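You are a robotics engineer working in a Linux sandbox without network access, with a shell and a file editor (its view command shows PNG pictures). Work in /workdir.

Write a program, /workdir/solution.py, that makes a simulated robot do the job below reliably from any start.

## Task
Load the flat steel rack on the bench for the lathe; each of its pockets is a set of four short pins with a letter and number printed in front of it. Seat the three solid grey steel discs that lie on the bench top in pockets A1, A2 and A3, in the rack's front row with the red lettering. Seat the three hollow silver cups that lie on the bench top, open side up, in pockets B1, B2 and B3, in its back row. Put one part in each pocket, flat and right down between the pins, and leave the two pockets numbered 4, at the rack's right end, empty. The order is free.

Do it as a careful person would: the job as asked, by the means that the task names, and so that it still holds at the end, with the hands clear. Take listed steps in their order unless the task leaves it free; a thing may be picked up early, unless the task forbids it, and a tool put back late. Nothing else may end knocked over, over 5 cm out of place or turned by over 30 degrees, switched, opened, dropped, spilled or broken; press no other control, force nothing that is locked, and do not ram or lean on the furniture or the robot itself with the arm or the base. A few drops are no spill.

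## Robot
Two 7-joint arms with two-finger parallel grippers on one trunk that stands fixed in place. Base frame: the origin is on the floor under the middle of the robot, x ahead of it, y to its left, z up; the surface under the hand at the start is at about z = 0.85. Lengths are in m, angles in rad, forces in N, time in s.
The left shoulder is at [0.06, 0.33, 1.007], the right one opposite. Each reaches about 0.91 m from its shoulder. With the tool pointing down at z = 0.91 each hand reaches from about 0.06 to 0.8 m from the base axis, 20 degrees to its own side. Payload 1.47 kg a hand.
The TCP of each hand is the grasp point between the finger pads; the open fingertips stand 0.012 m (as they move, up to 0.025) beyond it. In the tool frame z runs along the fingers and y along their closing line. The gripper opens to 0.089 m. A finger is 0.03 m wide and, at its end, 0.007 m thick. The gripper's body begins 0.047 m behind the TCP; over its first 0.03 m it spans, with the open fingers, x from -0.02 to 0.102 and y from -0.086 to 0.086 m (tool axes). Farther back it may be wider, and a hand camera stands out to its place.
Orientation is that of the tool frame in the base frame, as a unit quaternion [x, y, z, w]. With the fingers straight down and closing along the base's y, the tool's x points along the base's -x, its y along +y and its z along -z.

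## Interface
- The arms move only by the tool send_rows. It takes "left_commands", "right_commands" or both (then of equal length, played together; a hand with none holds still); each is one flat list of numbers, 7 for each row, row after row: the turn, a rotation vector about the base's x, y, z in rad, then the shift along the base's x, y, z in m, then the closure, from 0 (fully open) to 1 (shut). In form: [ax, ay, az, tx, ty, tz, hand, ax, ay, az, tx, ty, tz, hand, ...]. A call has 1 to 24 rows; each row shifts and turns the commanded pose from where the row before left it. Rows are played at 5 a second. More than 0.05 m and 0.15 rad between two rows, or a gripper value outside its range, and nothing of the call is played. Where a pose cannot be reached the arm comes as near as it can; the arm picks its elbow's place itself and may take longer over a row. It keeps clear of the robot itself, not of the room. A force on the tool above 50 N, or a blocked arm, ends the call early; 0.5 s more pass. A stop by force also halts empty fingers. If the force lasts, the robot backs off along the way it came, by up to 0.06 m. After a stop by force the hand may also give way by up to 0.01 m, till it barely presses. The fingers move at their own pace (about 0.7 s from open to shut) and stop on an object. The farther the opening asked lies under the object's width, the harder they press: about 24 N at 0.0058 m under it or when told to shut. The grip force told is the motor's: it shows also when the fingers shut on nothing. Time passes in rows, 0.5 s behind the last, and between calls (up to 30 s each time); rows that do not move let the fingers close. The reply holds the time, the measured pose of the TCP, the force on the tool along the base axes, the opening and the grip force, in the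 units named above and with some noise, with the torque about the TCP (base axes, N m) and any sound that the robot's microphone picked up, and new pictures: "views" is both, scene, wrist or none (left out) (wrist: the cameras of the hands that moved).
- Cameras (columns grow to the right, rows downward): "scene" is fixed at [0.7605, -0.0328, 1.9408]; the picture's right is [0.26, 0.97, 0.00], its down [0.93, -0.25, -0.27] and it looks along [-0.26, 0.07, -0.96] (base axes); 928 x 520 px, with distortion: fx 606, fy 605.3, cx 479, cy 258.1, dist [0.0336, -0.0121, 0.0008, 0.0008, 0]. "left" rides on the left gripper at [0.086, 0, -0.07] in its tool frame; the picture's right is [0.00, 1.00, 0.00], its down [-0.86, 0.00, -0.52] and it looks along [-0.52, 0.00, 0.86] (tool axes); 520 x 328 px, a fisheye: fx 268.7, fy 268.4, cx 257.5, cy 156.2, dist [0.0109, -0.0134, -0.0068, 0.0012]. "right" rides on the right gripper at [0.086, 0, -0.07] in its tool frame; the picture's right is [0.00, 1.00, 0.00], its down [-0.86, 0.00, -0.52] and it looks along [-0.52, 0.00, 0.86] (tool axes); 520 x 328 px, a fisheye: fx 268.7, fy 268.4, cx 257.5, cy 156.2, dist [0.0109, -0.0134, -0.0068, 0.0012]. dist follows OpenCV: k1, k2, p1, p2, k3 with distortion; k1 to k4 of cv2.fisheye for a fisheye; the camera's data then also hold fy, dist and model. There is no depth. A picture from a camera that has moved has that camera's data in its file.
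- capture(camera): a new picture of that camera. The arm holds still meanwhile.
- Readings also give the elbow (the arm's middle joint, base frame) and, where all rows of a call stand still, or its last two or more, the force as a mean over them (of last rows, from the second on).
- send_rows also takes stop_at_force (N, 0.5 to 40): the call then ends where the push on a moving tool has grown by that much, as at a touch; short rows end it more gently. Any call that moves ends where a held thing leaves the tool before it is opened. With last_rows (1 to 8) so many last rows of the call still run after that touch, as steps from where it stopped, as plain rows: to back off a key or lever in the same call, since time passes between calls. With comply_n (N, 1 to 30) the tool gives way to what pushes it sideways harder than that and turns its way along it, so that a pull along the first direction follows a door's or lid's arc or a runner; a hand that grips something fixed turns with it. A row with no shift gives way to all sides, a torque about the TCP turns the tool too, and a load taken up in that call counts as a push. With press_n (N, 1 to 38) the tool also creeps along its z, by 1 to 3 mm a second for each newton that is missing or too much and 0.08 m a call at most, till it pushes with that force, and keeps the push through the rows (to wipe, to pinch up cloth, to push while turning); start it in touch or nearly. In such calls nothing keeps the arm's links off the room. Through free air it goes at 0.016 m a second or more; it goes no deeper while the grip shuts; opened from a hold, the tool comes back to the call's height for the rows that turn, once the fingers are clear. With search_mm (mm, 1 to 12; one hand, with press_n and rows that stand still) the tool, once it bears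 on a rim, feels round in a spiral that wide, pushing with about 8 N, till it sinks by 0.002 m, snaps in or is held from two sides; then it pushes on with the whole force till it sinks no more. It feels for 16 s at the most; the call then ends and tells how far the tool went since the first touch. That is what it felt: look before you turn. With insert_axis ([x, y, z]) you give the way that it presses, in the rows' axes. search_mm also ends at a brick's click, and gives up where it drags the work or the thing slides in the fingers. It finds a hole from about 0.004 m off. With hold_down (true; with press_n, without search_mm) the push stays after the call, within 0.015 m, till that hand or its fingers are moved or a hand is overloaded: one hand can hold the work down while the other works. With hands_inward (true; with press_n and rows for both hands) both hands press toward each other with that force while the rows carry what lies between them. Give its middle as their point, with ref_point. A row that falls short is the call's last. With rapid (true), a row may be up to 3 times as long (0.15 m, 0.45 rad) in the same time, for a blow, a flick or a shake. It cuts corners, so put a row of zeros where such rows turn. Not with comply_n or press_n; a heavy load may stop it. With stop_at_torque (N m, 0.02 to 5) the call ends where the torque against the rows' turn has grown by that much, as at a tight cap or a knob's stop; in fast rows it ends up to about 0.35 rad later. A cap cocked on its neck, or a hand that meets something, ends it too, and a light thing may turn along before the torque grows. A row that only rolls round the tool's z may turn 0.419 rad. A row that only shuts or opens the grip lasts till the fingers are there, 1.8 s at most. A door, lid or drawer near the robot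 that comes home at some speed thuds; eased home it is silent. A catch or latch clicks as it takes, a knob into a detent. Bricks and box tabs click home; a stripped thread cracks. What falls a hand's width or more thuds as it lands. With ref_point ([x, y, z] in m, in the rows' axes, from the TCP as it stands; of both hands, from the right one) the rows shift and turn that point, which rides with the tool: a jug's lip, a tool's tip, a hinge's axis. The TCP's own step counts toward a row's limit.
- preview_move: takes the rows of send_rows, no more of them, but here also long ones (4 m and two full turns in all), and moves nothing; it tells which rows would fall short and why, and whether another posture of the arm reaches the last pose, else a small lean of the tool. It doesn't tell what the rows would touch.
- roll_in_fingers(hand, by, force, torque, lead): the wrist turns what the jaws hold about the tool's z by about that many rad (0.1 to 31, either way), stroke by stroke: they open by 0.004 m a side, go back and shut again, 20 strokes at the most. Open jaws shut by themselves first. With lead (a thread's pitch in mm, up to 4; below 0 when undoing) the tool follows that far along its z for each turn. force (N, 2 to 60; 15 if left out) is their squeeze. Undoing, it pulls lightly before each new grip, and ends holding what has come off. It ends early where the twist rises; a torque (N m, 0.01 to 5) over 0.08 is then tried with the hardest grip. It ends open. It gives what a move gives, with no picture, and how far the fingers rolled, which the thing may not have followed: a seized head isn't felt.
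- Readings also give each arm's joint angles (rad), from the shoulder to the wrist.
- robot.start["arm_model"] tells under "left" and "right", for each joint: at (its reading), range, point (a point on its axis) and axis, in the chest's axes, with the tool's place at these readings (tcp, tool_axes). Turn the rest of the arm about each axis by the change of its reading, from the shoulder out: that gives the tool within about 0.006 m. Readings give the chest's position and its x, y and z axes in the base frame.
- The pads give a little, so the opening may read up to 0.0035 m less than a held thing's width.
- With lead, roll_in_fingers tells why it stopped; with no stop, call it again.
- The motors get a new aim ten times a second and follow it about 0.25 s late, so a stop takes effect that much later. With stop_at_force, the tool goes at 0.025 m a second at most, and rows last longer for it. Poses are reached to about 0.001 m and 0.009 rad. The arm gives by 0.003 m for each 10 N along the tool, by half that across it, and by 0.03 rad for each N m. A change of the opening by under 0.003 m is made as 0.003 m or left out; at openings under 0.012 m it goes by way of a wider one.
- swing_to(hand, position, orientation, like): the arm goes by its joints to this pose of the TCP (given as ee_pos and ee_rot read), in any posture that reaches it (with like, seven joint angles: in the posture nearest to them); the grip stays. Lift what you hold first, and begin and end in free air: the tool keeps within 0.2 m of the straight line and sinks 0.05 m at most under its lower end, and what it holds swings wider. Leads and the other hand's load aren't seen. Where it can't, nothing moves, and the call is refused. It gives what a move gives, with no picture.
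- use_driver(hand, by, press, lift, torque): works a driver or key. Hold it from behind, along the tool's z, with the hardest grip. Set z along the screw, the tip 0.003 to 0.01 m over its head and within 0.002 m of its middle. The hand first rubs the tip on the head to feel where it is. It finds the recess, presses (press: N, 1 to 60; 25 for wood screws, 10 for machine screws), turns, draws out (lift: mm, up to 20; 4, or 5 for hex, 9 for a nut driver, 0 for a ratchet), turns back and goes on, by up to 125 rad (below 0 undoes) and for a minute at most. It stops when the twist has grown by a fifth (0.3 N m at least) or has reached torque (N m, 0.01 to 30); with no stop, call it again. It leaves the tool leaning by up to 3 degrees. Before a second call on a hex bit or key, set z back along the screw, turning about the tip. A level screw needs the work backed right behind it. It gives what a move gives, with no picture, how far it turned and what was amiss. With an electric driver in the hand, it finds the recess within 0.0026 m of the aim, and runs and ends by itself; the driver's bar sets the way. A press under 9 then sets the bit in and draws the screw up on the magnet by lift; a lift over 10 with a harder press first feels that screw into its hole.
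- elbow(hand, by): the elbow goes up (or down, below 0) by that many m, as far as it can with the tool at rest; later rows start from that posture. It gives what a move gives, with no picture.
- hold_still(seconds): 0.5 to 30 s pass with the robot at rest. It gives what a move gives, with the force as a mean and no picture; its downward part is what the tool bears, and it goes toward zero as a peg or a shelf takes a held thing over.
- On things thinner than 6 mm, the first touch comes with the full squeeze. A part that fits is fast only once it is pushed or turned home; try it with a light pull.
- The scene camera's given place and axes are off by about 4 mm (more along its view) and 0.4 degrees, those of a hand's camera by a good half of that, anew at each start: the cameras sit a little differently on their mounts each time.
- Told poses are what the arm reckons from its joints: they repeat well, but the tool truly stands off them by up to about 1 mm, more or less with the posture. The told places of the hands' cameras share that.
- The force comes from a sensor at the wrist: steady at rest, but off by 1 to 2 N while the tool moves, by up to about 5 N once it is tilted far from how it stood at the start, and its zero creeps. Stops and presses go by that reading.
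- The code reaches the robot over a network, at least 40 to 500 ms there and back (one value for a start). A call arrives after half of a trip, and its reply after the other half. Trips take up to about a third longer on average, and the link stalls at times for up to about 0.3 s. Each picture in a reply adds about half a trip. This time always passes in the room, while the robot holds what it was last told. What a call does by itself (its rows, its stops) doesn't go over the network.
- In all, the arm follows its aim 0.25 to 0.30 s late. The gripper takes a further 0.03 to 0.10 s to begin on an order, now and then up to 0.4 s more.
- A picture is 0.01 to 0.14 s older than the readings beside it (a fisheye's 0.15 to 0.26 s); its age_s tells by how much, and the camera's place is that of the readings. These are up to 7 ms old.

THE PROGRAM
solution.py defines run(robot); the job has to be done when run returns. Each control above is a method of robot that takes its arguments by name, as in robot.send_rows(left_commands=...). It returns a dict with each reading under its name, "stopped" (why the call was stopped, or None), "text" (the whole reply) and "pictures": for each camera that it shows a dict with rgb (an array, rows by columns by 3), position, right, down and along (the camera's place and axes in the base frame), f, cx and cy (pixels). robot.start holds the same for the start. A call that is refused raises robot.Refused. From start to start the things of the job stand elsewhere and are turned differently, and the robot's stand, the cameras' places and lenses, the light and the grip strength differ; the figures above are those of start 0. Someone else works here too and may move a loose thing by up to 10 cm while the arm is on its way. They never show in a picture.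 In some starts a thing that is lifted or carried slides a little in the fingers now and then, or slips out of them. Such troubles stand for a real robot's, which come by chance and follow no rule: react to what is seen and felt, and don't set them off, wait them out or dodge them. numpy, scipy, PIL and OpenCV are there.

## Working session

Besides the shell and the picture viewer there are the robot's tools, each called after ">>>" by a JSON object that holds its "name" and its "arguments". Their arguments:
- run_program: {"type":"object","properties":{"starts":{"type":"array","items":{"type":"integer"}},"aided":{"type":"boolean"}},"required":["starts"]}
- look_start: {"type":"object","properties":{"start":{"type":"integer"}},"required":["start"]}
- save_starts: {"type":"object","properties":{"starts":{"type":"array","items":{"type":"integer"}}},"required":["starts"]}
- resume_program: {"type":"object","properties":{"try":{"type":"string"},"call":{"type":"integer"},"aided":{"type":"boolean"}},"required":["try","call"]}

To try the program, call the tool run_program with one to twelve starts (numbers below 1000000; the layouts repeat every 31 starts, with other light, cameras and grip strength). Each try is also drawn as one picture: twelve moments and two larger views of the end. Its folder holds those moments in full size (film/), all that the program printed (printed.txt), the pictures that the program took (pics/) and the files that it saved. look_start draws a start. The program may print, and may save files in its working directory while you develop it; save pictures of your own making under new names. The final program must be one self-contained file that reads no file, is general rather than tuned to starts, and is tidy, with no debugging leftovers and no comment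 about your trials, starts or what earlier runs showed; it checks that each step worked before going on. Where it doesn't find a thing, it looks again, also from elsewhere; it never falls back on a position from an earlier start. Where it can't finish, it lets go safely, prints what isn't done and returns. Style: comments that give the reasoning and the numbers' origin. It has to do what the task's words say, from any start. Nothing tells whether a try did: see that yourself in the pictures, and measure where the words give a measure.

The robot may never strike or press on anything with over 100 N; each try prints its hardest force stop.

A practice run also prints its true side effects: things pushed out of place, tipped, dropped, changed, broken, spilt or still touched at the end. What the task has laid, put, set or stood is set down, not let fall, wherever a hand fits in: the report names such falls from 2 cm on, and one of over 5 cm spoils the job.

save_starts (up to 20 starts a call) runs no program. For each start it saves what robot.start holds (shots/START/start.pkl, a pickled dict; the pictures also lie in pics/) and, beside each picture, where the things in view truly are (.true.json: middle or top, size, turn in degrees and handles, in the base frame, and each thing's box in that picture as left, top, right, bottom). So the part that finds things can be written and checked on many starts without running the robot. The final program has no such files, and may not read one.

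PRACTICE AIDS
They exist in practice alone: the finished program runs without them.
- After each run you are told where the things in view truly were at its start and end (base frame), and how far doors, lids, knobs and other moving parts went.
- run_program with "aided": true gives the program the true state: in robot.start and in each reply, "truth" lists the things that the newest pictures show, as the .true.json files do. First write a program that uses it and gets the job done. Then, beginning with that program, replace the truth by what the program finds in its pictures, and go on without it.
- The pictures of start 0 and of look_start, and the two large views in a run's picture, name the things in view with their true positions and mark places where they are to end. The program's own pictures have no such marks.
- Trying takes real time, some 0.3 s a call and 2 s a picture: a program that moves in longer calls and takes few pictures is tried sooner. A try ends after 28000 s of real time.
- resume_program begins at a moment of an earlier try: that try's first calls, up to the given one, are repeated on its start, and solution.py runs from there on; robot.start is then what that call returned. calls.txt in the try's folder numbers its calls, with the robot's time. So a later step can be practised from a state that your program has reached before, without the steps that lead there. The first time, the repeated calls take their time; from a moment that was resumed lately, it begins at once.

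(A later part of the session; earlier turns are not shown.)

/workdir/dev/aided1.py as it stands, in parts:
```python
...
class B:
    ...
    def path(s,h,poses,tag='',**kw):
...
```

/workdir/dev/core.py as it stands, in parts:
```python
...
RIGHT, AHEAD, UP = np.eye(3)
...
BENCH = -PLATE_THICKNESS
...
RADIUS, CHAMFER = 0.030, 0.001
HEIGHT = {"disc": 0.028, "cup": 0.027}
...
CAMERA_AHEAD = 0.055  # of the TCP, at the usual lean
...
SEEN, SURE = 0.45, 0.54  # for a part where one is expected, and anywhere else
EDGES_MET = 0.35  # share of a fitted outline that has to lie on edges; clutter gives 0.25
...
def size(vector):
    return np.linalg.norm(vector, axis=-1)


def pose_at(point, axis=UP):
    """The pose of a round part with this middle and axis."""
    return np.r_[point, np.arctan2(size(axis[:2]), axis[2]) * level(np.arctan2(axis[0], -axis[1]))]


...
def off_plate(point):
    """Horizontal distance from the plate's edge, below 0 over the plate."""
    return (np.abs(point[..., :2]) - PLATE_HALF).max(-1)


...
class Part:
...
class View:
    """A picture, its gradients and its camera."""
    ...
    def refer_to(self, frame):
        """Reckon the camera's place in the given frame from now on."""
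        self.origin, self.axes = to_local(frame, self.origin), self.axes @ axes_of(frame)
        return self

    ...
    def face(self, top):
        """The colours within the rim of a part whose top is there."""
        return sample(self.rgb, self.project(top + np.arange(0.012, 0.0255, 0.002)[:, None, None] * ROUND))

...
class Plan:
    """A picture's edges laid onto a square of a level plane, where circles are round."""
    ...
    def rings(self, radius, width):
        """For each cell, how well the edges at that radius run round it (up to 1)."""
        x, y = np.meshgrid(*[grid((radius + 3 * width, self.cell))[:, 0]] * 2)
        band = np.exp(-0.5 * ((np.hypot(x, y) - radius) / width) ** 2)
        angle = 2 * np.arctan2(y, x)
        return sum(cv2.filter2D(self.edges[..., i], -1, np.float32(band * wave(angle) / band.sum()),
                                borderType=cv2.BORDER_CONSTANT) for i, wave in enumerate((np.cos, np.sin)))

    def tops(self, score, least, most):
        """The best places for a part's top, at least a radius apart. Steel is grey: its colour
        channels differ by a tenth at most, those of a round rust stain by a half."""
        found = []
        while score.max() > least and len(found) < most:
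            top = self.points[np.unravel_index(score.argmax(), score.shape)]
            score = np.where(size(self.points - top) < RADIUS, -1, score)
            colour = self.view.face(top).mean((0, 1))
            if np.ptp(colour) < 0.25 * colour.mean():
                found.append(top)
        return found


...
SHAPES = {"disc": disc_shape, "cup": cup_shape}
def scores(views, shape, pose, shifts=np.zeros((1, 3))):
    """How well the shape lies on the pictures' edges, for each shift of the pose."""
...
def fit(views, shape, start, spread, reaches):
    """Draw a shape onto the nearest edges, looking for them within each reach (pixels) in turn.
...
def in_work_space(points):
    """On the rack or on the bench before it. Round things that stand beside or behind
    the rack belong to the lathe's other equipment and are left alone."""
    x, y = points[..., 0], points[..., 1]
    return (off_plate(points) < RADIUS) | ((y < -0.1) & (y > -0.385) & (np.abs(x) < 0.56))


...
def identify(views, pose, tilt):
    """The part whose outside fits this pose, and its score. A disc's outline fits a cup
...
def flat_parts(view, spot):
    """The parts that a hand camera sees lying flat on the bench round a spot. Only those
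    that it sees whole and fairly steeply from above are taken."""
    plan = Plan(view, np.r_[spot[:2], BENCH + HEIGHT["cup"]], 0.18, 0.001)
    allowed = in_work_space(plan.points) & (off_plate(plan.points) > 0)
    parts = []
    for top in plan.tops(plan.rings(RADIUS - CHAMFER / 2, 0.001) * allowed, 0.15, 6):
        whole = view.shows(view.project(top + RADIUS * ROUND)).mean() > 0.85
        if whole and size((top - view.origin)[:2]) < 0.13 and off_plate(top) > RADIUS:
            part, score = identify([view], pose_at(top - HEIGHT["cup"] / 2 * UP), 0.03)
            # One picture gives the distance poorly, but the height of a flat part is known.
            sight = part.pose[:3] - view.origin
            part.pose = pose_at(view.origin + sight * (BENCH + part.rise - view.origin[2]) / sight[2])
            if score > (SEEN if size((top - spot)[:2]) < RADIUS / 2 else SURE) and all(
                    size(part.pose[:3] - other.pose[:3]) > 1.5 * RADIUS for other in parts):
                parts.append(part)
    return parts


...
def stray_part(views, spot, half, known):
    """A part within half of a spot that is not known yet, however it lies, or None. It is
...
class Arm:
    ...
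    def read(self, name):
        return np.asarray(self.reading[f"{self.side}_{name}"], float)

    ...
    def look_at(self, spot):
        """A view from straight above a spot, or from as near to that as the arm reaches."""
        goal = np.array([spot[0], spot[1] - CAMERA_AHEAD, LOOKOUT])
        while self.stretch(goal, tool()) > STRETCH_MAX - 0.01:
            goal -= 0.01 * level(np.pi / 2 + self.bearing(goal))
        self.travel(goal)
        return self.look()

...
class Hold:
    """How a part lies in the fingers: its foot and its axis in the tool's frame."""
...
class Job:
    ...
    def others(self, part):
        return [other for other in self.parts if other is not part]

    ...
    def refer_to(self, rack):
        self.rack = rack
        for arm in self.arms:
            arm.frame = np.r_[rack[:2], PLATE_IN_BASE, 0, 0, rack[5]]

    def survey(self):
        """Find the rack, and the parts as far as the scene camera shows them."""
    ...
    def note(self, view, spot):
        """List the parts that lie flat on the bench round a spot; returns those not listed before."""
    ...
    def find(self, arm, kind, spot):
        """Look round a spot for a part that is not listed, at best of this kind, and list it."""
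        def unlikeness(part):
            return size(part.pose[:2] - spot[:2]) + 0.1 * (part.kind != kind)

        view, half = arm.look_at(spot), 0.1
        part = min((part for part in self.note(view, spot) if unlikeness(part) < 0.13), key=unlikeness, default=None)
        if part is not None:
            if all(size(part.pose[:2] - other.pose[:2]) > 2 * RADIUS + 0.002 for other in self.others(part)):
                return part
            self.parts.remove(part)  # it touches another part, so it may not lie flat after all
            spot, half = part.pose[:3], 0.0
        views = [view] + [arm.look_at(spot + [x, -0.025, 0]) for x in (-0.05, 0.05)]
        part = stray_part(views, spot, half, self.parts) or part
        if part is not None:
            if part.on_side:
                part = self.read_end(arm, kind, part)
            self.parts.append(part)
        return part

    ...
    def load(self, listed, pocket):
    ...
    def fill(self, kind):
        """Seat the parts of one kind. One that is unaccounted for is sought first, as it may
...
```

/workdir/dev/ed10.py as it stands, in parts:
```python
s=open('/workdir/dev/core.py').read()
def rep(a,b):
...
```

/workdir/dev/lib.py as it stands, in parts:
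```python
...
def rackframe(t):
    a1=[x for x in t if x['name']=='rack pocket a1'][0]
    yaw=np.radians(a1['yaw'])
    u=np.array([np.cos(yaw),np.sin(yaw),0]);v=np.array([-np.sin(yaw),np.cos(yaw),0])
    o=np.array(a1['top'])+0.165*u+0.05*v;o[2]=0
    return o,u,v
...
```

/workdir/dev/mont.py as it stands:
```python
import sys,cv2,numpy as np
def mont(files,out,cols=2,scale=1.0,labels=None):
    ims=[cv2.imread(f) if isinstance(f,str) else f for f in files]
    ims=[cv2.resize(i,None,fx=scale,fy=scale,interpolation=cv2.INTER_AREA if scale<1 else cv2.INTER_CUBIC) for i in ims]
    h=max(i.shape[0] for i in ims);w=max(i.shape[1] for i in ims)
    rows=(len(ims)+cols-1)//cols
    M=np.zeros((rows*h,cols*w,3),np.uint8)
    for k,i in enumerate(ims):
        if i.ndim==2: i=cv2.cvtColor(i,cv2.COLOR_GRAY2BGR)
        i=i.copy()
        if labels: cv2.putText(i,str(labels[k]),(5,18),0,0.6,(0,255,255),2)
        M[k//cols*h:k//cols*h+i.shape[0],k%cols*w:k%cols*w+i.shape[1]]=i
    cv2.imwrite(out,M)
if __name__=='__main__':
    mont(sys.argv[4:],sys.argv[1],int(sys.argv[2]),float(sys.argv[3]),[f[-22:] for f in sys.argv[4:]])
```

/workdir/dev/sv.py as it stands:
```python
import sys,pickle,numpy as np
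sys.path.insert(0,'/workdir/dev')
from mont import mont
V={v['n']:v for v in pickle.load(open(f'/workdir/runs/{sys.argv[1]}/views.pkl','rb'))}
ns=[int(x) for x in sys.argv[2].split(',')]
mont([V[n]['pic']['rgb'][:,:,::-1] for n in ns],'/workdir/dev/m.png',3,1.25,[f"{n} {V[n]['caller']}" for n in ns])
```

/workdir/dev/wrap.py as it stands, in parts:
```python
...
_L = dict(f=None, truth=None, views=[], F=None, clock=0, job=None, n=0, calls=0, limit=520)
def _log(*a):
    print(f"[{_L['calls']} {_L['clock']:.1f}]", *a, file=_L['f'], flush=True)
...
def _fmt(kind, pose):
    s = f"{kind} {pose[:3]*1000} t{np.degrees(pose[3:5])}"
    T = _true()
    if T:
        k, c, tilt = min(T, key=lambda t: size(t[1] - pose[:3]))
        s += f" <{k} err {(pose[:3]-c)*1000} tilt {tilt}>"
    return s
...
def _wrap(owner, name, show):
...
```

```bash
cd /workdir; sed -n '/\[193 441.4\] SETBACK/,/\[233 496.4\]/p' runs/016_start8/log.txt | grep -E "look|flat_parts" | cut -c1-260; grep -E "^\[(17[0-9]|18[01]) " runs/016_start8/log.txt | grep -E "look|flat" | cut -c1-220; python3 dev/sv.py 016_start8 15,41,48,49,50,52
```

```text
[197 445.4] look #48 right [  23.1 -244.5  130. ] (0.1s)
[197 445.4] flat_parts 0.52 disc [  28.1 -201.     2. ] t[-0.  0.] <cup err [  5.1 -13.  -16. ] tilt 90> (0.4s)
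[201 451.1] look #49 right [  29.4 -198.6   58.5] (0.1s)
[207 459.1] look #50 right [  28.4 -255.7  130.3] (0.1s)
[207 459.1] flat_parts 0.61 disc [  26.3 -187.8    2. ] t[-0.  0.] <cup err [  3.3   0.2 -16. ] tilt 90> (0.3s)
[211 465.0] look #51 right [  25.  -185.4   58.8] (0.1s)
[217 473.0] look #52 right [  25.6 -242.2  129.6] (0.1s)
[217 473.0] flat_parts 0.57 disc [  25.5 -186.5    2. ] t[-0.  0.] <cup err [  2.5   1.5 -16. ] tilt 90> (0.3s)
[221 479.3] look #53 right [  28.  -184.7   58.5] (0.1s)
[227 487.7] look #54 right [  25.  -241.7  129.6] (0.1s)
[227 487.7] flat_parts 0.51 disc [  27.5 -199.6    2. ] t[-0.  0.] <cup err [  4.5 -11.6 -16. ] tilt 90> (0.4s)
[231 494.5] look #55 right [  24.2 -198.2   58.7] (0.1s)
[170 382.5] look #41 right [  23.  -235.5  129.9] (0.1s)
[170 382.5] flat_parts none (0.3s)
[173 385.2] look #42 right [ -27.  -261.2  129.5] (0.1s)
[176 387.6] look #43 right [  73.2 -260.2  130. ] (0.1s)
[180 422.5] look #44 right [  23.6 -187.3   89. ] (0.1s)
```

View /workdir/dev/m.png

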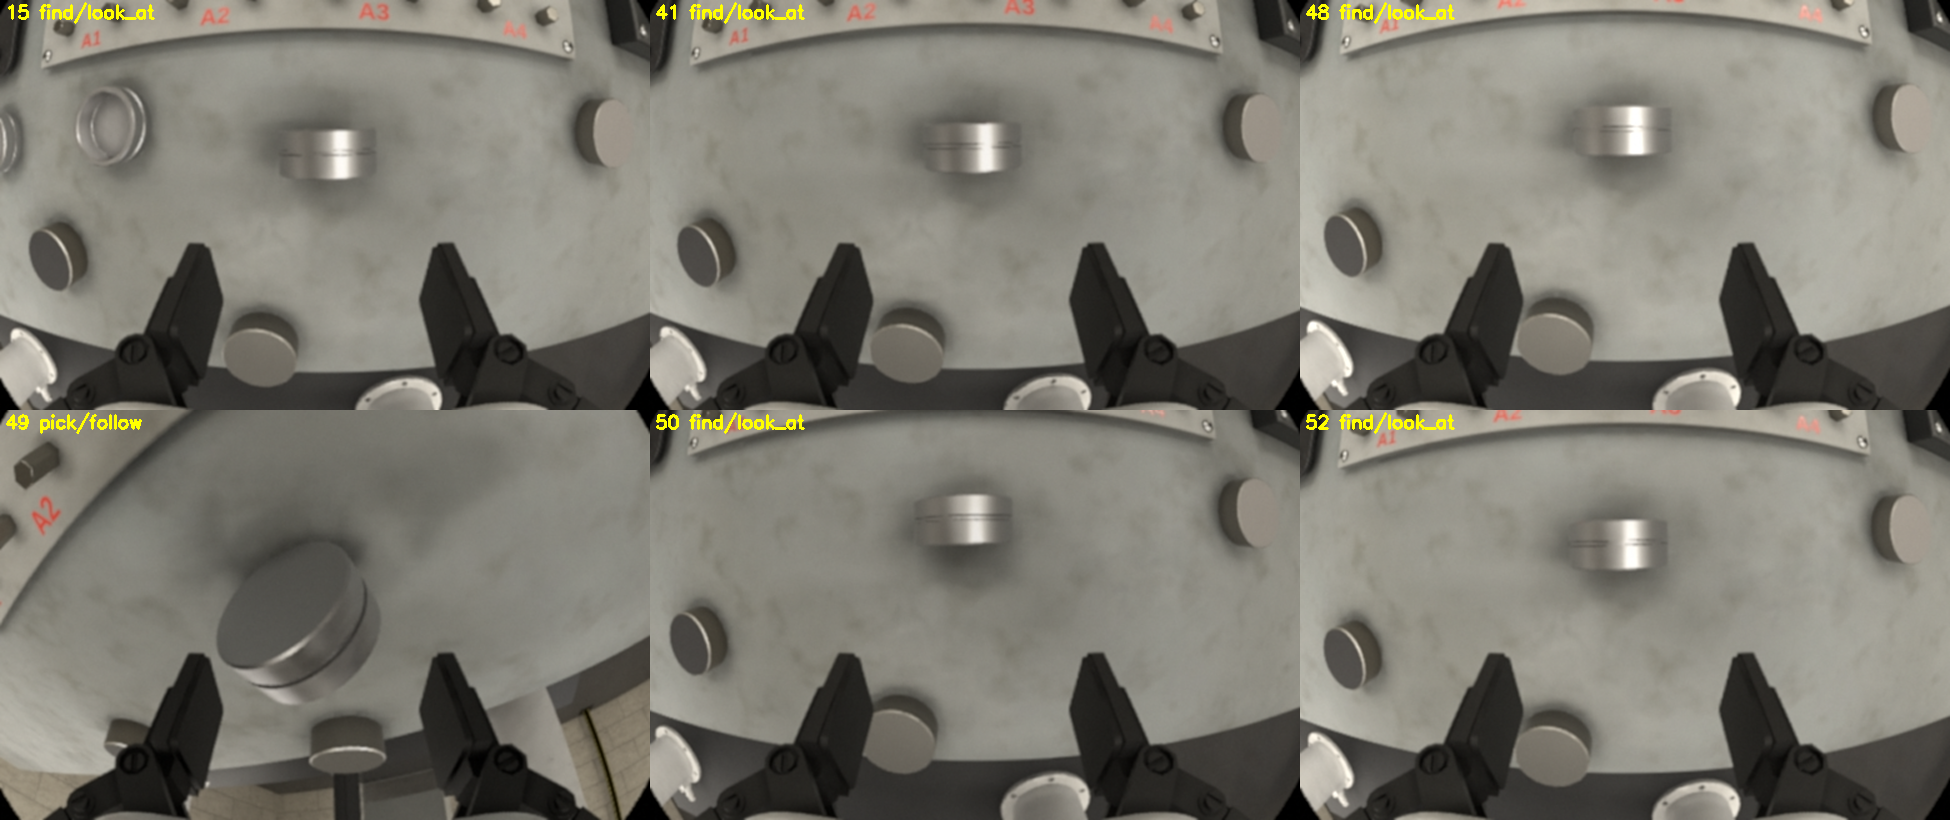

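```bash
cd /workdir/dev; export OMP_NUM_THREADS=1 OPENBLAS_NUM_THREADS=1; cat t_flat2.py | head -30; cat > t_flat3.py <<'E'
import sys,pickle,glob
from core import *
np.set_printoptions(precision=1,suppress=True)
out=[]
for r in sys.argv[1:]:
    for v in pickle.load(open(f'{r}/views.pkl','rb')):
        if not v['caller'].endswith('look_at') or v['caller'].startswith('calib'): continue
        view=View(v['pic']); view.origin,view.axes=v['origin'],v['axes']
        spot=v['tcp']+CAMERA_AHEAD*AHEAD
        for p in flat_parts(view,spot):
            sc=scores([view],SHAPES[p.kind],p.pose)[0]
            pose,share=fit([view],SHAPES[p.kind],p.pose,[0.003,0.003,0.003,0.03,0.03,1],[1.5])
            t=''
            if v['true']:
                k,c,tilt=min(v['true'],key=lambda t:size(t[1]-p.pose[:3])); t=f'{k} {size((c-p.pose[:3])[:2])*1000:.0f} tilt {tilt}'
            out.append((share,sc,r[-11:],v['n'],p.kind,size((p.pose[:3]-view.origin)[:2])*1000,t))
out.sort()
print(len(out))
for o in out[:45]: print('%.2f %.2f %s #%d %s off %.0f %s'%o)
print(np.percentile([o[0] for o in out],[1,5,25,50,75])*100)
E
python3 t_flat3.py ../runs/016_* ../runs/01[01]_* ../runs/014_* ../runs/015_*
```

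```text
import sys,time,pickle; sys.path.insert(0,'dev')
import core
from core import *
np.set_printoptions(precision=1,suppress=True,linewidth=220)
E={};nv=0
for r in sys.argv[1:]:
  for v in pickle.load(open(f'runs/{r}/views.pkl','rb')):
    if not v['caller'].startswith(('find','inspect')):continue
    w=View(v['pic']);w.origin,w.axes=v['origin'],v['axes'];nv+=1
    T=v['true'];hit=set();out=[]
    for p in flat_parts(w,w.origin):
        j=np.argmin([size(c-p.pose[:3]) for k,c,t in T]);k,c,t=T[j];d=size((c-w.origin)[:2])
        s=scores([w],SHAPES[p.kind],p.pose)[0]
        if size(c-p.pose[:3])<0.02:
            hit.add(j);E.setdefault((k,d<0.13),[]).append([size((c-p.pose[:3])[:2])*1000,s*100,100*scores([w],bore_shape,p.pose)[0]])
            if k!=p.kind or size(c-p.pose[:3])>0.005:out.append(f"{'' if k==p.kind else 'WRONG'} {k} {s:.2f} e{(p.pose[:3]-c)*1000} d{d:.2f}")
        else: out.append(f"X {p.kind} {s:.2f} {p.pose[:2]*1000};")
    out+=[f'MISS {k} {(c-w.origin)[:2]*1000};' for j,(k,c,t) in enumerate(T) if j not in hit and size((c-w.origin)[:2])<0.12 and w.shows(w.project(c+0.03*ROUND+0.014*UP)).all()]
    if out:print(r,v['n'],*out)
print(nv)
for k in E: print(k,len(E[k]),np.percentile(E[k],[0,5,50,95,100],axis=0).T)
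340
0.14 0.56 /016_start8 #43 disc off 42 cup 10 tilt 90
0.17 0.50 015_start15 #36 disc off 102 
0.18 0.53 /016_start8 #54 disc off 17 cup 14 tilt 90
0.18 0.60 /016_start8 #50 disc off 11 cup 3 tilt 90
0.19 0.50 /016_start8 #35 disc off 15 cup 13 tilt 90
0.19 0.56 /016_start8 #48 disc off 13 cup 12 tilt 90
0.20 0.56 /016_start8 #52 disc off 1 cup 4 tilt 90
0.21 0.53 /010_start6 #26 disc off 52 cup 3 tilt 90
0.22 0.58 /016_start8 #27 disc off 124 disc 14 tilt 0
0.23 0.54 015_start19 #6 disc off 129 
0.24 0.56 /016_start8 #70 disc off 95 cup 13 tilt 90
0.32 0.66 /014_start8 #16 disc off 128 
0.32 0.52 011_start12 #114 disc off 3 disc 1 tilt 180
0.34 0.64 /016_start8 #19 disc off 128 disc 13 tilt 0
0.36 0.71 015_start16 #22 cup off 5 
0.36 0.66 /014_start4 #36 disc off 3 
0.37 0.60 014_start10 #43 disc off 2 
0.38 0.75 /016_start8 #59 disc off 4 disc 1 tilt 0
0.39 0.56 015_start20 #37 disc off 3 
0.40 0.77 /016_start8 #27 cup off 6 cup 2 tilt 0
0.41 0.57 015_start23 #30 disc off 4 
0.41 0.64 015_start26 #44 disc off 5 
0.42 0.83 015_start22 #63 disc off 2 
0.42 0.87 /016_start8 #78 disc off 65 disc 2 tilt 0
0.42 0.55 011_start12 #108 disc off 4 disc 1 tilt 0
0.42 0.69 015_start24 #55 disc off 1 
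0.44 0.69 /010_start6 #49 cup off 93 cup 2 tilt 0
0.45 0.63 015_start17 #20 disc off 126 
0.45 0.76 /014_start7 #63 disc off 2 
0.46 0.71 011_start12 #97 disc off 63 disc 1 tilt 0
0.47 0.82 /010_start6 #86 disc off 4 disc 1 tilt 0
0.47 0.64 015_start17 #34 disc off 3 
0.48 0.78 /016_start8 #79 disc off 38 disc 1 tilt 0
0.49 0.68 011_start12 #99 disc off 33 disc 1 tilt 0
0.49 0.71 015_start20 #21 cup off 2 
0.50 0.65 015_start25 #52 disc off 1 
0.50 0.72 015_start22 #17 cup off 3 
0.51 0.58 /010_start9 #14 cup off 125 cup 1 tilt 0
0.51 0.83 015_start22 #44 disc off 3 
0.51 0.74 015_start14 #24 disc off 119 
0.52 0.71 015_start26 #22 cup off 86 
0.52 0.62 011_start12 #67 disc off 3 disc 1 tilt 0
0.53 0.76 014_start11 #40 disc off 3 
0.53 0.69 014_start10 #19 cup off 1 
0.53 0.80 015_start14 #42 disc off 4 
[18.5 38.2 57.3 63.1 75.7]
```

```bash
cd /workdir/dev; export OMP_NUM_THREADS=1 OPENBLAS_NUM_THREADS=1; sed -i 's/0.03,0.03,1\],\[1.5\])/0.03,0.03,1],[2,1.5])/; s/out\[:45\]/out[:28]/' t_flat3.py; python3 t_flat3.py ../runs/016_* ../runs/01[01]_* ../runs/014_* ../runs/015_*; python3 sv.py 015_start15 36,37,38; cp m.png m1.png; python3 sv.py 016_start8 19,27; grep -E "^\[(12[0-9]|13[0-9]|14[0-9]|15[0-9]) " ../runs/015_start15/log.txt | grep -E "look|flat|stray|next|SET" | cut -c1-200 | head -24
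```

```text
340
0.15 0.53 /016_start8 #54 disc off 17 cup 14 tilt 90
0.16 0.56 /016_start8 #43 disc off 42 cup 10 tilt 90
0.18 0.50 /016_start8 #35 disc off 15 cup 13 tilt 90
0.19 0.50 015_start15 #36 disc off 102 
0.19 0.56 /016_start8 #48 disc off 13 cup 12 tilt 90
0.20 0.56 /016_start8 #52 disc off 1 cup 4 tilt 90
0.21 0.53 /010_start6 #26 disc off 52 cup 3 tilt 90
0.22 0.58 /016_start8 #27 disc off 124 disc 14 tilt 0
0.23 0.60 /016_start8 #50 disc off 11 cup 3 tilt 90
0.24 0.54 015_start19 #6 disc off 129 
0.25 0.56 /016_start8 #70 disc off 95 cup 13 tilt 90
0.31 0.66 /014_start8 #16 disc off 128 
0.34 0.52 011_start12 #114 disc off 3 disc 1 tilt 180
0.34 0.64 /016_start8 #19 disc off 128 disc 13 tilt 0
0.35 0.71 015_start16 #22 cup off 5 
0.36 0.64 015_start26 #44 disc off 5 
0.36 0.57 015_start23 #30 disc off 4 
0.37 0.66 /014_start4 #36 disc off 3 
0.40 0.69 015_start24 #55 disc off 1 
0.40 0.55 011_start12 #108 disc off 4 disc 1 tilt 0
0.40 0.60 014_start10 #43 disc off 2 
0.41 0.87 /016_start8 #78 disc off 65 disc 2 tilt 0
0.42 0.56 015_start20 #37 disc off 3 
0.42 0.71 011_start12 #97 disc off 63 disc 1 tilt 0
0.42 0.77 /016_start8 #27 cup off 6 cup 2 tilt 0
0.46 0.75 /016_start8 #59 disc off 4 disc 1 tilt 0
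0.47 0.76 /014_start7 #63 disc off 2 
0.48 0.78 /016_start8 #79 disc off 38 disc 1 tilt 0
[19.2 37.1 57.2 63.2 73.5]
[121 213.8] look #30 right [ 157.6 -326.5   16.9] (0.1s)
[127 224.2] look #31 right [ 54.1 -55.6  60.1] (0.1s)
[130 226.7] look #32 right [ 57.5 -54.8  54.3] (0.1s)
[133 229.2] look #33 right [ 56.6 -54.8  54.2] (0.0s)
[137 235.6] look #34 right [ 56.6 -54.8  29.5] (0.1s)
[141 240.6] look #35 right [ 55.4 -53.7  71.2] (0.1s)
[141 240.6] next_move =========== disc [-225.9 -320.3    1.5] t[-0.  0.] -> A1 (0.0s)
[141 240.6] next_move =========== disc [-225.9 -320.3    1.5] t[-0.  0.] -> A1 (0.0s)
[146 249.2] look #36 right [-225.1 -374.9  129.9] (0.1s)
[146 249.2] flat_parts 0.69 disc [-228.5 -320.4    2. ] t[0. 0.]; 0.52 disc [-122.7 -326.     2. ] t[0. 0.] (0.3s)
[150 255.2] look #37 right [-229.  -326.2   59.8] (0.1s)
[153 257.6] look #38 right [-227.1 -325.    58.9] (0.0s)
[156 261.5] look #39 right [-227.6 -324.3   16.4] (0.0s)
```

```bash
cd /workdir; for r in 015_start15 015_start25; do grep -B9 "stray_part" runs/$r/log.txt | grep -vE "rows|plan_grip" | cut -c1-260; echo; done
```

```text
[178 292.3] look #44 right [ -93.  -380.8  130.4] (0.0s)
[178 292.3] flat_parts 0.91 disc [ -94.6 -327.1    2. ] t[0. 0.] (0.3s)
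[181 295.3] look #45 right [-144.9 -407.8  130.2] (0.0s)
[184 298.2] look #46 right [ -44.6 -407.2  129.9] (0.0s)
[184 298.2] stray_part None (9.8s)

[57 123.4] look #13 right [ -35.  -239.7  130. ] (0.1s)
[57 123.4] flat_parts 0.80 cup [ -33.4 -185.9    1.6] t[0. 0.] (0.3s)
[60 125.8] look #14 right [ -83.5 -266.5  131.2] (0.0s)
[63 128.2] look #15 right [  16.3 -266.3  129.8] (0.1s)
[63 128.2] stray_part cup [ -33.3 -185.3    1.3] t[ 2.8 -0.2] (3.5s)
--
[92 179.3] look #22 right [  20.  -220.3  130. ] (0.1s)
[92 179.3] flat_parts 0.92 disc [ 132.2 -167.3    2.2] t[0. 0.] (0.4s)
[95 181.9] look #23 right [ -29.3 -245.8  129.7] (0.1s)
[98 184.5] look #24 right [  70.2 -245.4  130. ] (0.1s)
[98 184.5] stray_part None (68.3s)
--
[133 265.7] look #33 right [ 132.8 -221.8  130.1] (0.1s)
[133 265.7] flat_parts none (0.4s)
[136 268.3] look #34 right [  82.6 -247.6  130. ] (0.0s)
[139 270.8] look #35 right [ 181.6 -247.3  130. ] (0.0s)
[139 270.8] stray_part disc [ 132.9 -167.5    1.5] t[-1.1 -0.2] (21.3s)
```

```bash
cd /workdir/dev; export OMP_NUM_THREADS=1 OPENBLAS_NUM_THREADS=1; python3 sv.py 015_start25 33,34,35,22,36,37; python3 - <<'E'
import pickle
from core import *
np.set_printoptions(precision=1,suppress=True)
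V={v['n']:v for v in pickle.load(open('../runs/015_start25/views.pkl','rb'))}
for n in (33,34,35):
    v=V[n]; view=View(v['pic']); view.origin,view.axes=v['origin'],v['axes']
    spot=np.array([0.1322,-0.1673,0.002])
    plan = Plan(view, np.r_[spot[:2], BENCH + HEIGHT["cup"]], 0.18, 0.001)
    r=plan.rings(RADIUS - CHAMFER / 2, 0.001)
    print(n,'ring at spot',r[175:186,175:186].max(),[t*1000 for t in plan.tops(r*in_work_space(plan.points)*(off_plate(plan.points)>0),0.15,6)])
    p,s=identify([view],pose_at(spot),0.03); print(p.kind,p.pose[:3]*1000,s, fit([view],SHAPES[p.kind],p.pose,[0.003,0.003,0.003,0.03,0.03,1],[2,1.5])[1])
    c=view.face(spot+0.013*UP).mean((0,1)); print(c,np.ptp(c)/c.mean())
E
```

```text
33 ring at spot 0.8037957 [array([ 293.2, -300.3,   15. ]), array([   4.2, -243.3,   15. ]), array([ 183.2, -138.3,   15. ]), array([  71.2, -145.3,   15. ]), array([ 251.2, -107.3,   15. ]), array([ -17.8, -138.3,   15. ])]
disc [ 132.7 -167.4    2. ] 0.941959798336029 0.9026399652163187
[153.5 129.6 119.9] 0.25064364
34 ring at spot 0.8645796 [array([ 132.2, -167.3,   15. ]), array([  81.2, -140.3,   15. ]), array([ 183.2, -139.3,   15. ]), array([ -25.8, -139.3,   15. ]), array([ 124.2, -293.3,   15. ]), array([ 204.2, -268.3,   15. ])]
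disc [ 133.2 -166.9   -1.5] 0.937243640422821 0.7509775441139936
[186.3 158.7 147.6] 0.23572776
35 ring at spot 0.8496158 [array([ 133.2, -167.3,   15. ]), array([ -20.8, -314.3,   15. ]), array([ 189.2, -149.3,   15. ]), array([  50.2, -271.3,   15. ]), array([  78.2, -148.3,   15. ]), array([ -22.8, -138.3,   15. ])]
disc [ 131.9 -167.    -2.8] 0.9268226623535156 0.6860275439759518
[173.5 147.5 136.8] 0.24054137
```

View /workdir/dev/m.png

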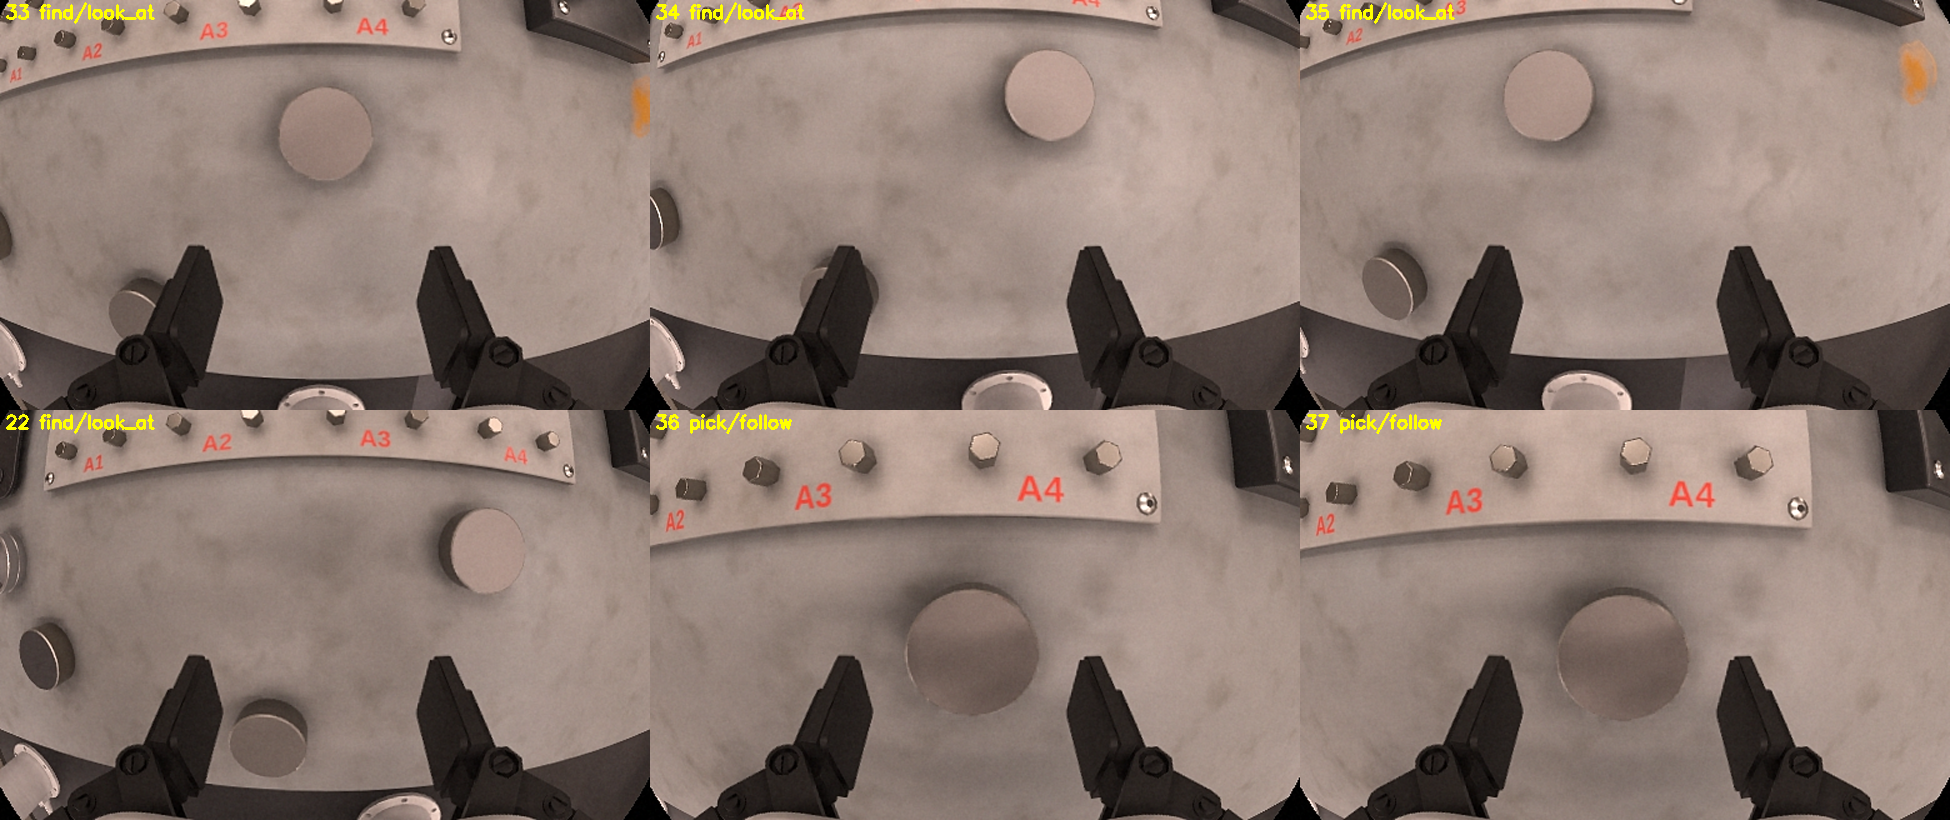

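```bash
cd /workdir/dev; export OMP_NUM_THREADS=1 OPENBLAS_NUM_THREADS=1; cat t_scene4.py | head -30; cat > t_col.py <<'E'
import sys,pickle,glob,json
import core
from core import *
np.set_printoptions(precision=2,suppress=True,linewidth=200)
def sat(c): return np.ptp(c)/c.mean()
H=[]
for r in sorted(glob.glob('../runs/01[045]_*')):
    row=[]
    for v in pickle.load(open(f'{r}/views.pkl','rb')):
        if not v['caller'].startswith('find'): continue
        view=View(v['pic']); view.origin,view.axes=v['origin'],v['axes']
        spot=v['tcp']+CAMERA_AHEAD*AHEAD
        plan = Plan(view, np.r_[spot[:2], BENCH + HEIGHT["cup"]], 0.18, 0.001)
        s=plan.rings(RADIUS - CHAMFER / 2, 0.001)*(off_plate(plan.points)>RADIUS)*(size((plan.points-view.origin)[...,:2])<0.13)
        if s.max()<0.4: continue
        top=plan.points[np.unravel_index(s.argmax(),s.shape)]
        c=view.face(top).mean((0,1)); w=np.median(view.rgb,axis=(0,1))
        row.append((sat(c),sat(c/w)))
    print(r[-12:],np.max(row,0),len(row))
E
python3 t_col.py
```

```text
import sys,time,pickle,os; sys.path.insert(0,'dev')
from core import *
from lib import load,rackframe
C=pickle.load(open('dev/racks.pkl','rb'))
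for s in range(40):
    d,t=load(s);o,u,v_=rackframe(t)
    v=View(d['pictures']['scene']).refer_to(C[s]);out=[]
    for p in parts_in_scene(v):
        tt=[(k['name'][0],np.linalg.norm((np.array(k['centre'])-o)@np.array([u,v_]).T-p.pose[:2])) for k in t if k['name'] in('steel billet','turned bearing cup')]
        k,e=min(tt,key=lambda a:a[1])
        out.append(f"{'ok' if (k=='s')==(p.kind=='disc') else 'WRONG'}" if e<0.02 else f"X({p.pose[0]:.2f},{p.pose[1]:.2f})")
    if out!=['ok']*6: print(s,*out)
s/010_start6 [0.07 0.03] 23
s/010_start9 [0.54 0.43] 35
/014_start10 [0.1  0.05] 8
/014_start11 [0.04 0.04] 8
/014_start13 [0.06 0.04] 6
s/014_start4 [0.07 0.04] 10
s/014_start7 [0.12 0.05] 18
s/014_start8 [0.14 0.06] 6
/015_start14 [0.08 0.05] 6
/015_start15 [0.09 0.04] 8
/015_start16 [0.05 0.05] 8
/015_start17 [0.06 0.05] 8
/015_start18 [0.07 0.05] 6
/015_start19 [0.06 0.04] 10
/015_start20 [0.13 0.04] 5
/015_start22 [0.05 0.05] 20
/015_start23 [0.05 0.04] 8
/015_start24 [0.12 0.04] 6
/015_start25 [0.25 0.1 ] 14
/015_start26 [0.03 0.05] 10
```

```bash
cd /workdir; export OMP_NUM_THREADS=1 OPENBLAS_NUM_THREADS=1; cat > dev/ed11.py <<'E'
s=open('/workdir/dev/core.py').read()
def rep(a,b):
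    global s
    assert s.count(a)==1,(s.count(a),a)
    s=s.replace(a,b)
def between(a,b,new):
    global s
    assert s.count(a)==1,(s.count(a),a)
    i=s.index(a); j=s.index(b,i)
    s=s[:i]+new+s[j:]
rep('''        """The best places for a part's top, at least a radius apart. Steel is grey: its colour
        channels differ by a tenth at most, those of a round rust stain by a half."""
        found = []
''','''        """The best places for a part's top, at least a radius apart. Steel is as grey as most of the
        picture: its colour channels differ by a tenth at most, those of a round rust stain by 0.4."""
        found, grey = [], np.median(self.view.rgb, axis=(0, 1)) + 1
''')
rep("colour = self.view.face(top).mean((0, 1))","colour = self.view.face(top).mean((0, 1)) / grey")
rep('''            if score > (SEEN if size((top - spot)[:2]) < RADIUS / 2 else SURE) and all(
''','''            # The round shadow of a part on its side may score as well, but is too soft to give a share.
            _, share = fit([view], SHAPES[part.kind], part.pose, [0.003, 0.003, 0.003, 0.03, 0.03, 1], [2, 1.5])
            if score > (SEEN if size((top - spot)[:2]) < RADIUS / 2 else SURE) and share > 0.8 * EDGES_MET and all(
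''')
between('''        view, half = arm.look_at(spot), 0.1
''','''        part = stray_part(views''','''        views, half, part = [], 0.1, None
        for aside in (0.0, -0.05, 0.05):
            views.append(arm.look_at(spot + [aside, -abs(aside) / 2, 0]))
            near = [] if part else [seen for seen in self.note(views[-1], spot) if unlikeness(seen) < 0.13]
            if near:
                part = min(near, key=unlikeness)
                if all(size(part.pose[:2] - other.pose[:2]) > 2 * RADIUS + 0.002 for other in self.others(part)):
                    return part
                self.parts.remove(part)  # it touches another part, so it may not lie flat after all
                spot, half = part.pose[:3], 0.0
''')
open('/workdir/dev/core.py','w').write(s)
E
python3 dev/ed11.py; cat > dev/t_col2.py <<'E'
import sys,time,pickle,os; sys.path.insert(0,'dev')
from core import *
from lib import load,rackframe
C=pickle.load(open('dev/racks.pkl','rb'))
def sat(c): return np.ptp(c)/c.mean()
A=[];B=[]
for s in range(40):
    d,t=load(s);o,u,v_=rackframe(t)
    v=View(d['pictures']['scene']).refer_to(C[s]); grey=np.median(v.rgb,axis=(0,1))+1
    plan = Plan(v, np.array([0, -0.15, BENCH + HEIGHT["cup"]]), 0.6, 0.0015)
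    score=plan.rings(RADIUS - CHAMFER / 2, 0.001) * in_work_space(plan.points)
    while score.max()>0.38:
        top=plan.points[np.unravel_index(score.argmax(), score.shape)];score=np.where(size(plan.points - top) < RADIUS, -1, score)
        e=min(np.linalg.norm((np.array(k['centre'])-o)@np.array([u,v_]).T-top[:2]) for k in t if k['name'] in('steel billet','turned bearing cup'))
        c=v.face(top).mean((0,1))
        (A if e<0.02 else B).append((sat(c),sat(c/grey),s,*top[:2]))
np.set_printoptions(precision=2,suppress=True)
print(len(A),np.percentile(np.array(A)[:,:2],[50,95,100],axis=0)); print(np.array(sorted(B,key=lambda b:-b[1]))[:30])
E
python3 dev/t_col2.py; python3 dev/t_scene4.py
```

```text
239 [[0.05 0.03]
 [0.12 0.08]
 [0.17 0.14]]
[[ 0.66  0.63  6.    0.45 -0.12]
 [ 0.66  0.59  4.    0.44 -0.12]
 [ 0.58  0.51 20.    0.44 -0.13]
 [ 0.6   0.5  30.    0.45 -0.11]
 [ 0.49  0.47  3.    0.45 -0.1 ]
 [ 0.46  0.47 28.    0.46 -0.11]
 [ 0.48  0.47 37.    0.45 -0.11]
 [ 0.39  0.46 38.    0.46 -0.11]
 [ 0.55  0.45 30.    0.43 -0.13]
 [ 0.55  0.44  1.    0.46 -0.11]
 [ 0.37  0.44 38.    0.44 -0.13]
 [ 0.42  0.43 28.    0.43 -0.12]
 [ 0.44  0.43 37.    0.42 -0.12]
 [ 0.52  0.41  1.    0.43 -0.13]
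 [ 0.42  0.41 19.    0.46 -0.11]
 [ 0.43  0.41  3.    0.43 -0.12]
 [ 0.42  0.4   7.    0.47 -0.11]
 [ 0.4   0.38  7.    0.44 -0.13]
 [ 0.38  0.36 19.    0.44 -0.13]
 [ 0.52  0.34 32.    0.45 -0.12]
 [ 0.33  0.33 21.    0.46 -0.1 ]
 [ 0.5   0.31 32.    0.43 -0.13]
 [ 0.41  0.31 25.    0.44 -0.12]
 [ 0.22  0.31 10.    0.46 -0.1 ]
 [ 0.29  0.29 21.    0.43 -0.12]
 [ 0.29  0.29 14.    0.46 -0.1 ]
 [ 0.26  0.27 23.    0.46 -0.1 ]
 [ 0.18  0.27 10.    0.43 -0.12]
 [ 0.2   0.26 29.    0.46 -0.11]
 [ 0.25  0.25 14.    0.43 -0.12]]
2 ok ok ok ok ok ok X(0.11,-0.34)
5 ok ok ok ok ok ok X(0.13,-0.36)
6 ok ok ok ok ok ok X(0.08,-0.22)
14 ok ok ok ok ok ok X(0.12,-0.34)
16 ok ok ok ok ok ok X(-0.38,-0.36)
18 ok ok ok ok ok ok X(0.09,-0.31) X(-0.52,-0.35)
24 ok ok ok ok ok WRONG
26 ok ok ok ok ok ok X(-0.35,-0.33) X(0.22,-0.38)
31 ok ok ok ok ok ok X(0.14,-0.36)
35 ok ok ok ok ok ok X(-0.39,-0.35)
37 ok ok ok ok ok X(-0.02,-0.26)
38 ok ok ok ok WRONG WRONG X(-0.32,-0.31)
39 ok ok ok ok WRONG ok
```

```bash
cd /workdir; cat > dev/flip.py <<'E'

# ======================= DEV FLIP TEST =======================
_L['limit'] = 380
_flips = [2]
def _lie(part):
    if _flips[0] == 2 or (_flips[0] == 1 and part.on_side):
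        return Part(part.kind, pose_at(part.pose[:3], -part.axis), part.failed)
    return part
_pg = Job.plan_grip
Job.plan_grip = lambda self, arm, part: _pg(self, arm, _lie(part))
_hi = Hold.__init__
def _h(self, part, position, axes):
    l = _lie(part)
    if l is not part: _flips[0] -= 1; _log('LIE')
    _hi(self, l, position, axes)
Hold.__init__ = _h
_wrap(Job, 'refind', lambda r, *a: 'None' if r is None else _fmt(r.kind, r.pose))
def _w(self):
    self.survey(); self.fill('cup')
Job.work = _w
E
cat dev/core.py dev/wrap.py dev/flip.py > solution.py; python3 -c "import solution"
```

```text
(no output)
```

>>> {"name": "run_program", "arguments": {"starts": [8,13,22], "aided": true}}

```text
start 8: the program ran to its end; ended at 446 s after 250 calls; force stops 0; side effects: none; picture: runs/017_start8/film.png
truly, at the start (base frame, m): turned bearing cup middle [0.45, 0.1, 0.863], turned -90.0 degrees; rack pocket b1 top [0.665, -0.035, 0.862], turned -90.0 degrees; turned bearing cup middle [0.45, -0.06, 0.863], turned -90.0 degrees; rack pocket b2 top [0.665, -0.145, 0.862], turned -90.0 degrees; turned bearing cup middle [0.45, -0.22, 0.863], turned -90.0 degrees; rack pocket b3 top [0.665, -0.255, 0.862], turned -90.0 degrees; steel billet middle [0.339, 0.024, 0.864], turned 104.0 degrees; rack pocket a1 top [0.565, -0.035, 0.862], turned -90.0 degrees; steel billet middle [0.267, -0.17, 0.864], turned 151.0 degrees; rack pocket a2 top [0.565, -0.145, 0.862], turned -90.0 degrees; steel billet middle [0.452, -0.466, 0.864], turned 73.0 degrees; rack pocket a3 top [0.565, -0.255, 0.862], turned -90.0 degrees; gauge plunger middle [0.625, -0.57, 1.06], slid to -0.0 (shut 0.0, open 0.08); parts scale tare button middle [0.539, 0.105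, 0.869], slid to -0.0 (shut 0.0, open 0.002); parts scale middle [0.625, 0.16, 0.859], turned -90.0 degrees; bore plug gauge middle [0.79, -0.38, 0.907], turned -90.0 degrees
truly, at the end (base frame, m): turned bearing cup middle [0.666, -0.034, 0.875], turned -90.0 degrees; rack pocket b1 top [0.665, -0.035, 0.862], turned -90.0 degrees; turned bearing cup middle [0.666, -0.144, 0.875], turned -105.0 degrees; rack pocket b2 top [0.665, -0.145, 0.862], turned -90.0 degrees; turned bearing cup middle [0.666, -0.255, 0.875], turned -69.0 degrees; rack pocket b3 top [0.665, -0.255, 0.862], turned -90.0 degrees; steel billet middle [0.339, 0.024, 0.864], turned 104.0 degrees; rack pocket a1 top [0.565, -0.035, 0.862], turned -90.0 degrees; steel billet middle [0.267, -0.17, 0.864], turned 151.0 degrees; rack pocket a2 top [0.565, -0.145, 0.862], turned -90.0 degrees; steel billet middle [0.452, -0.466, 0.864], turned 73.0 degrees; rack pocket a3 top [0.565, -0.255, 0.862], turned -90.0 degrees
truly, parts that move: gauge plunger slides from 0 (shut) to 80 (open) mm: -0 at the start, -0 to -0 on the way, -0 at the end; parts scale tare button slides from 0 (shut) to 2 (open) mm: -0 at the start, -0 to -0 on the way, -0 at the end; left bench drawer slides from 0 (shut) to 380 (open) mm: 0 at the start, 0 to 0 on the way, 0 at the end; right bench drawer slides from 0 (shut) to 380 (open) mm: 0 at the start, 0 to 0 on the way, 0 at the end; spray bottle trigger turns from 0 (shut) to 20 (open) degrees: -0 at the start, -0 to -0 on the way, -0 at the end
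Trying again: the cup is no longer where it was seen
Trying again: the cup has to be laid down and taken anew to go into B2
Trying again: the cup has to be laid down and taken anew to go into B2
Trying again: the cup has to be laid down and taken anew to go into B2
Not done: disc in A1, disc in A2, disc in A3

start 13: the program ran to its end; ended at 270 s after 142 calls; force stops 0; side effects: none; picture: runs/017_start13/film.png
truly, at the start (base frame, m): turned bearing cup middle [0.55, 0.2, 0.863], turned -90.0 degrees; rack pocket b1 top [0.765, 0.065, 0.862], turned -90.0 degrees; turned bearing cup middle [0.55, 0.04, 0.863], turned -90.0 degrees; rack pocket b2 top [0.765, -0.045, 0.862], turned -90.0 degrees; turned bearing cup middle [0.55, -0.12, 0.863], turned -90.0 degrees; rack pocket b3 top [0.765, -0.155, 0.862], turned -90.0 degrees; steel billet middle [0.451, 0.321, 0.864], turned -79.0 degrees; rack pocket a1 top [0.665, 0.065, 0.862], turned -90.0 degrees; steel billet middle [0.485, -0.264, 0.864], turned -88.0 degrees; rack pocket a2 top [0.665, -0.045, 0.862], turned -90.0 degrees; steel billet middle [0.511, -0.367, 0.864], turned 143.0 degrees; rack pocket a3 top [0.665, -0.155, 0.862], turned -90.0 degrees; parts scale tare button middle [0.639, 0.205, 0.869], slid to -0.0 (shut 0.0, open 0.002); gauge plunger middle [0.725, -0.47, 1.06], slid to -0.0 (shut 0.0, open 0.08)
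truly, at the end (base frame, m): turned bearing cup middle [0.766, 0.065, 0.875], turned -90.0 degrees; rack pocket b1 top [0.765, 0.065, 0.862], turned -90.0 degrees; turned bearing cup middle [0.765, -0.045, 0.875], turned -90.0 degrees; rack pocket b2 top [0.765, -0.045, 0.862], turned -90.0 degrees; turned bearing cup middle [0.766, -0.155, 0.875], turned -155.0 degrees; rack pocket b3 top [0.765, -0.155, 0.862], turned -90.0 degrees; steel billet middle [0.451, 0.321, 0.864], turned -79.0 degrees; rack pocket a1 top [0.665, 0.065, 0.862], turned -90.0 degrees; steel billet middle [0.485, -0.264, 0.864], turned -88.0 degrees; rack pocket a2 top [0.665, -0.045, 0.862], turned -90.0 degrees; steel billet middle [0.511, -0.367, 0.864], turned 143.0 degrees; rack pocket a3 top [0.665, -0.155, 0.862], turned -90.0 degrees
truly, parts that move: parts scale tare button slides from 0 (shut) to 2 (open) mm: -0 at the start, -0 to -0 on the way, -0 at the end; gauge plunger slides from 0 (shut) to 80 (open) mm: -0 at the start, -0 to -0 on the way, -0 at the end; left bench drawer slides from 0 (shut) to 380 (open) mm: 0 at the start, 0 to 0 on the way, 0 at the end; right bench drawer slides from 0 (shut) to 380 (open) mm: 0 at the start, 0 to 0 on the way, 0 at the end
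Trying again: the cup has to be laid down and taken anew to go into B3
Not done: disc in A1, disc in A2, disc in A3

start 22: the program ran to its end; ended at 493 s after 270 calls; force stops 0; side effects: none; picture: runs/017_start22/film.png
truly, at the start (base frame, m): turned bearing cup middle [0.5, 0.25, 0.863], turned -90.0 degrees; rack pocket b1 top [0.715, 0.115, 0.862], turned -90.0 degrees; turned bearing cup middle [0.5, 0.09, 0.863], turned -90.0 degrees; rack pocket b2 top [0.715, 0.005, 0.862], turned -90.0 degrees; turned bearing cup middle [0.5, -0.07, 0.863], turned -90.0 degrees; rack pocket b3 top [0.715, -0.105, 0.862], turned -90.0 degrees; steel billet middle [0.346, 0.324, 0.864], turned -170.0 degrees; rack pocket a1 top [0.615, 0.115, 0.862], turned -90.0 degrees; steel billet middle [0.321, -0.2, 0.864], turned -7.0 degrees; rack pocket a2 top [0.615, 0.005, 0.862], turned -90.0 degrees; steel billet middle [0.482, -0.283, 0.864], turned 109.0 degrees; rack pocket a3 top [0.615, -0.105, 0.862], turned -90.0 degrees; parts scale tare button middle [0.589, 0.255, 0.869], slid to -0.0 (shut 0.0, open 0.002); gauge plunger middle [0.675, -0.42, 1.06], slid to -0.0 (shut 0.0, open 0.08); parts scale middle [0.675, 0.31, 0.859], turned -90.0 degrees
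truly, at the end (base frame, m): turned bearing cup middle [0.716, 0.114, 0.875], turned -89.0 degrees; rack pocket b1 top [0.715, 0.115, 0.862], turned -90.0 degrees; turned bearing cup middle [0.715, 0.005, 0.875], turned -90.0 degrees; rack pocket b2 top [0.715, 0.005, 0.862], turned -90.0 degrees; turned bearing cup middle [0.716, -0.105, 0.875], turned -121.0 degrees; rack pocket b3 top [0.715, -0.105, 0.862], turned -90.0 degrees; steel billet middle [0.346, 0.324, 0.864], turned -170.0 degrees; rack pocket a1 top [0.615, 0.115, 0.862], turned -90.0 degrees; steel billet middle [0.321, -0.2, 0.864], turned -7.0 degrees; rack pocket a2 top [0.615, 0.005, 0.862], turned -90.0 degrees; steel billet middle [0.482, -0.283, 0.864], turned 109.0 degrees; rack pocket a3 top [0.615, -0.105, 0.862], turned -90.0 degrees
truly, parts that move: parts scale tare button slides from 0 (shut) to 2 (open) mm: -0 at the start, -0 to -0 on the way, -0 at the end; gauge plunger slides from 0 (shut) to 80 (open) mm: -0 at the start, -0 to -0 on the way, -0 at the end; left bench drawer slides from 0 (shut) to 380 (open) mm: 0 at the start, 0 to 0 on the way, 0 at the end; press ram slides from 0 (shut) to 72 (open) mm: -0 at the start, -0 to -0 on the way, -0 at the end; right bench drawer slides from 0 (shut) to 380 (open) mm: 0 at the start, 0 to 0 on the way, 0 at the end
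Trying again: the cup has to be laid down and taken anew to go into B3
Trying again: the cup is no longer where it was seen
Trying again: the cup has to be laid down and taken anew to go into B3
Trying again: the cup has to be laid down and taken anew to go into B3
Trying again: the right hand was stopped in row 7 (right hand): the held thing left the tool; the commanded pose is now the measured one
Not done: disc in A1, disc in A2, disc in A3
```

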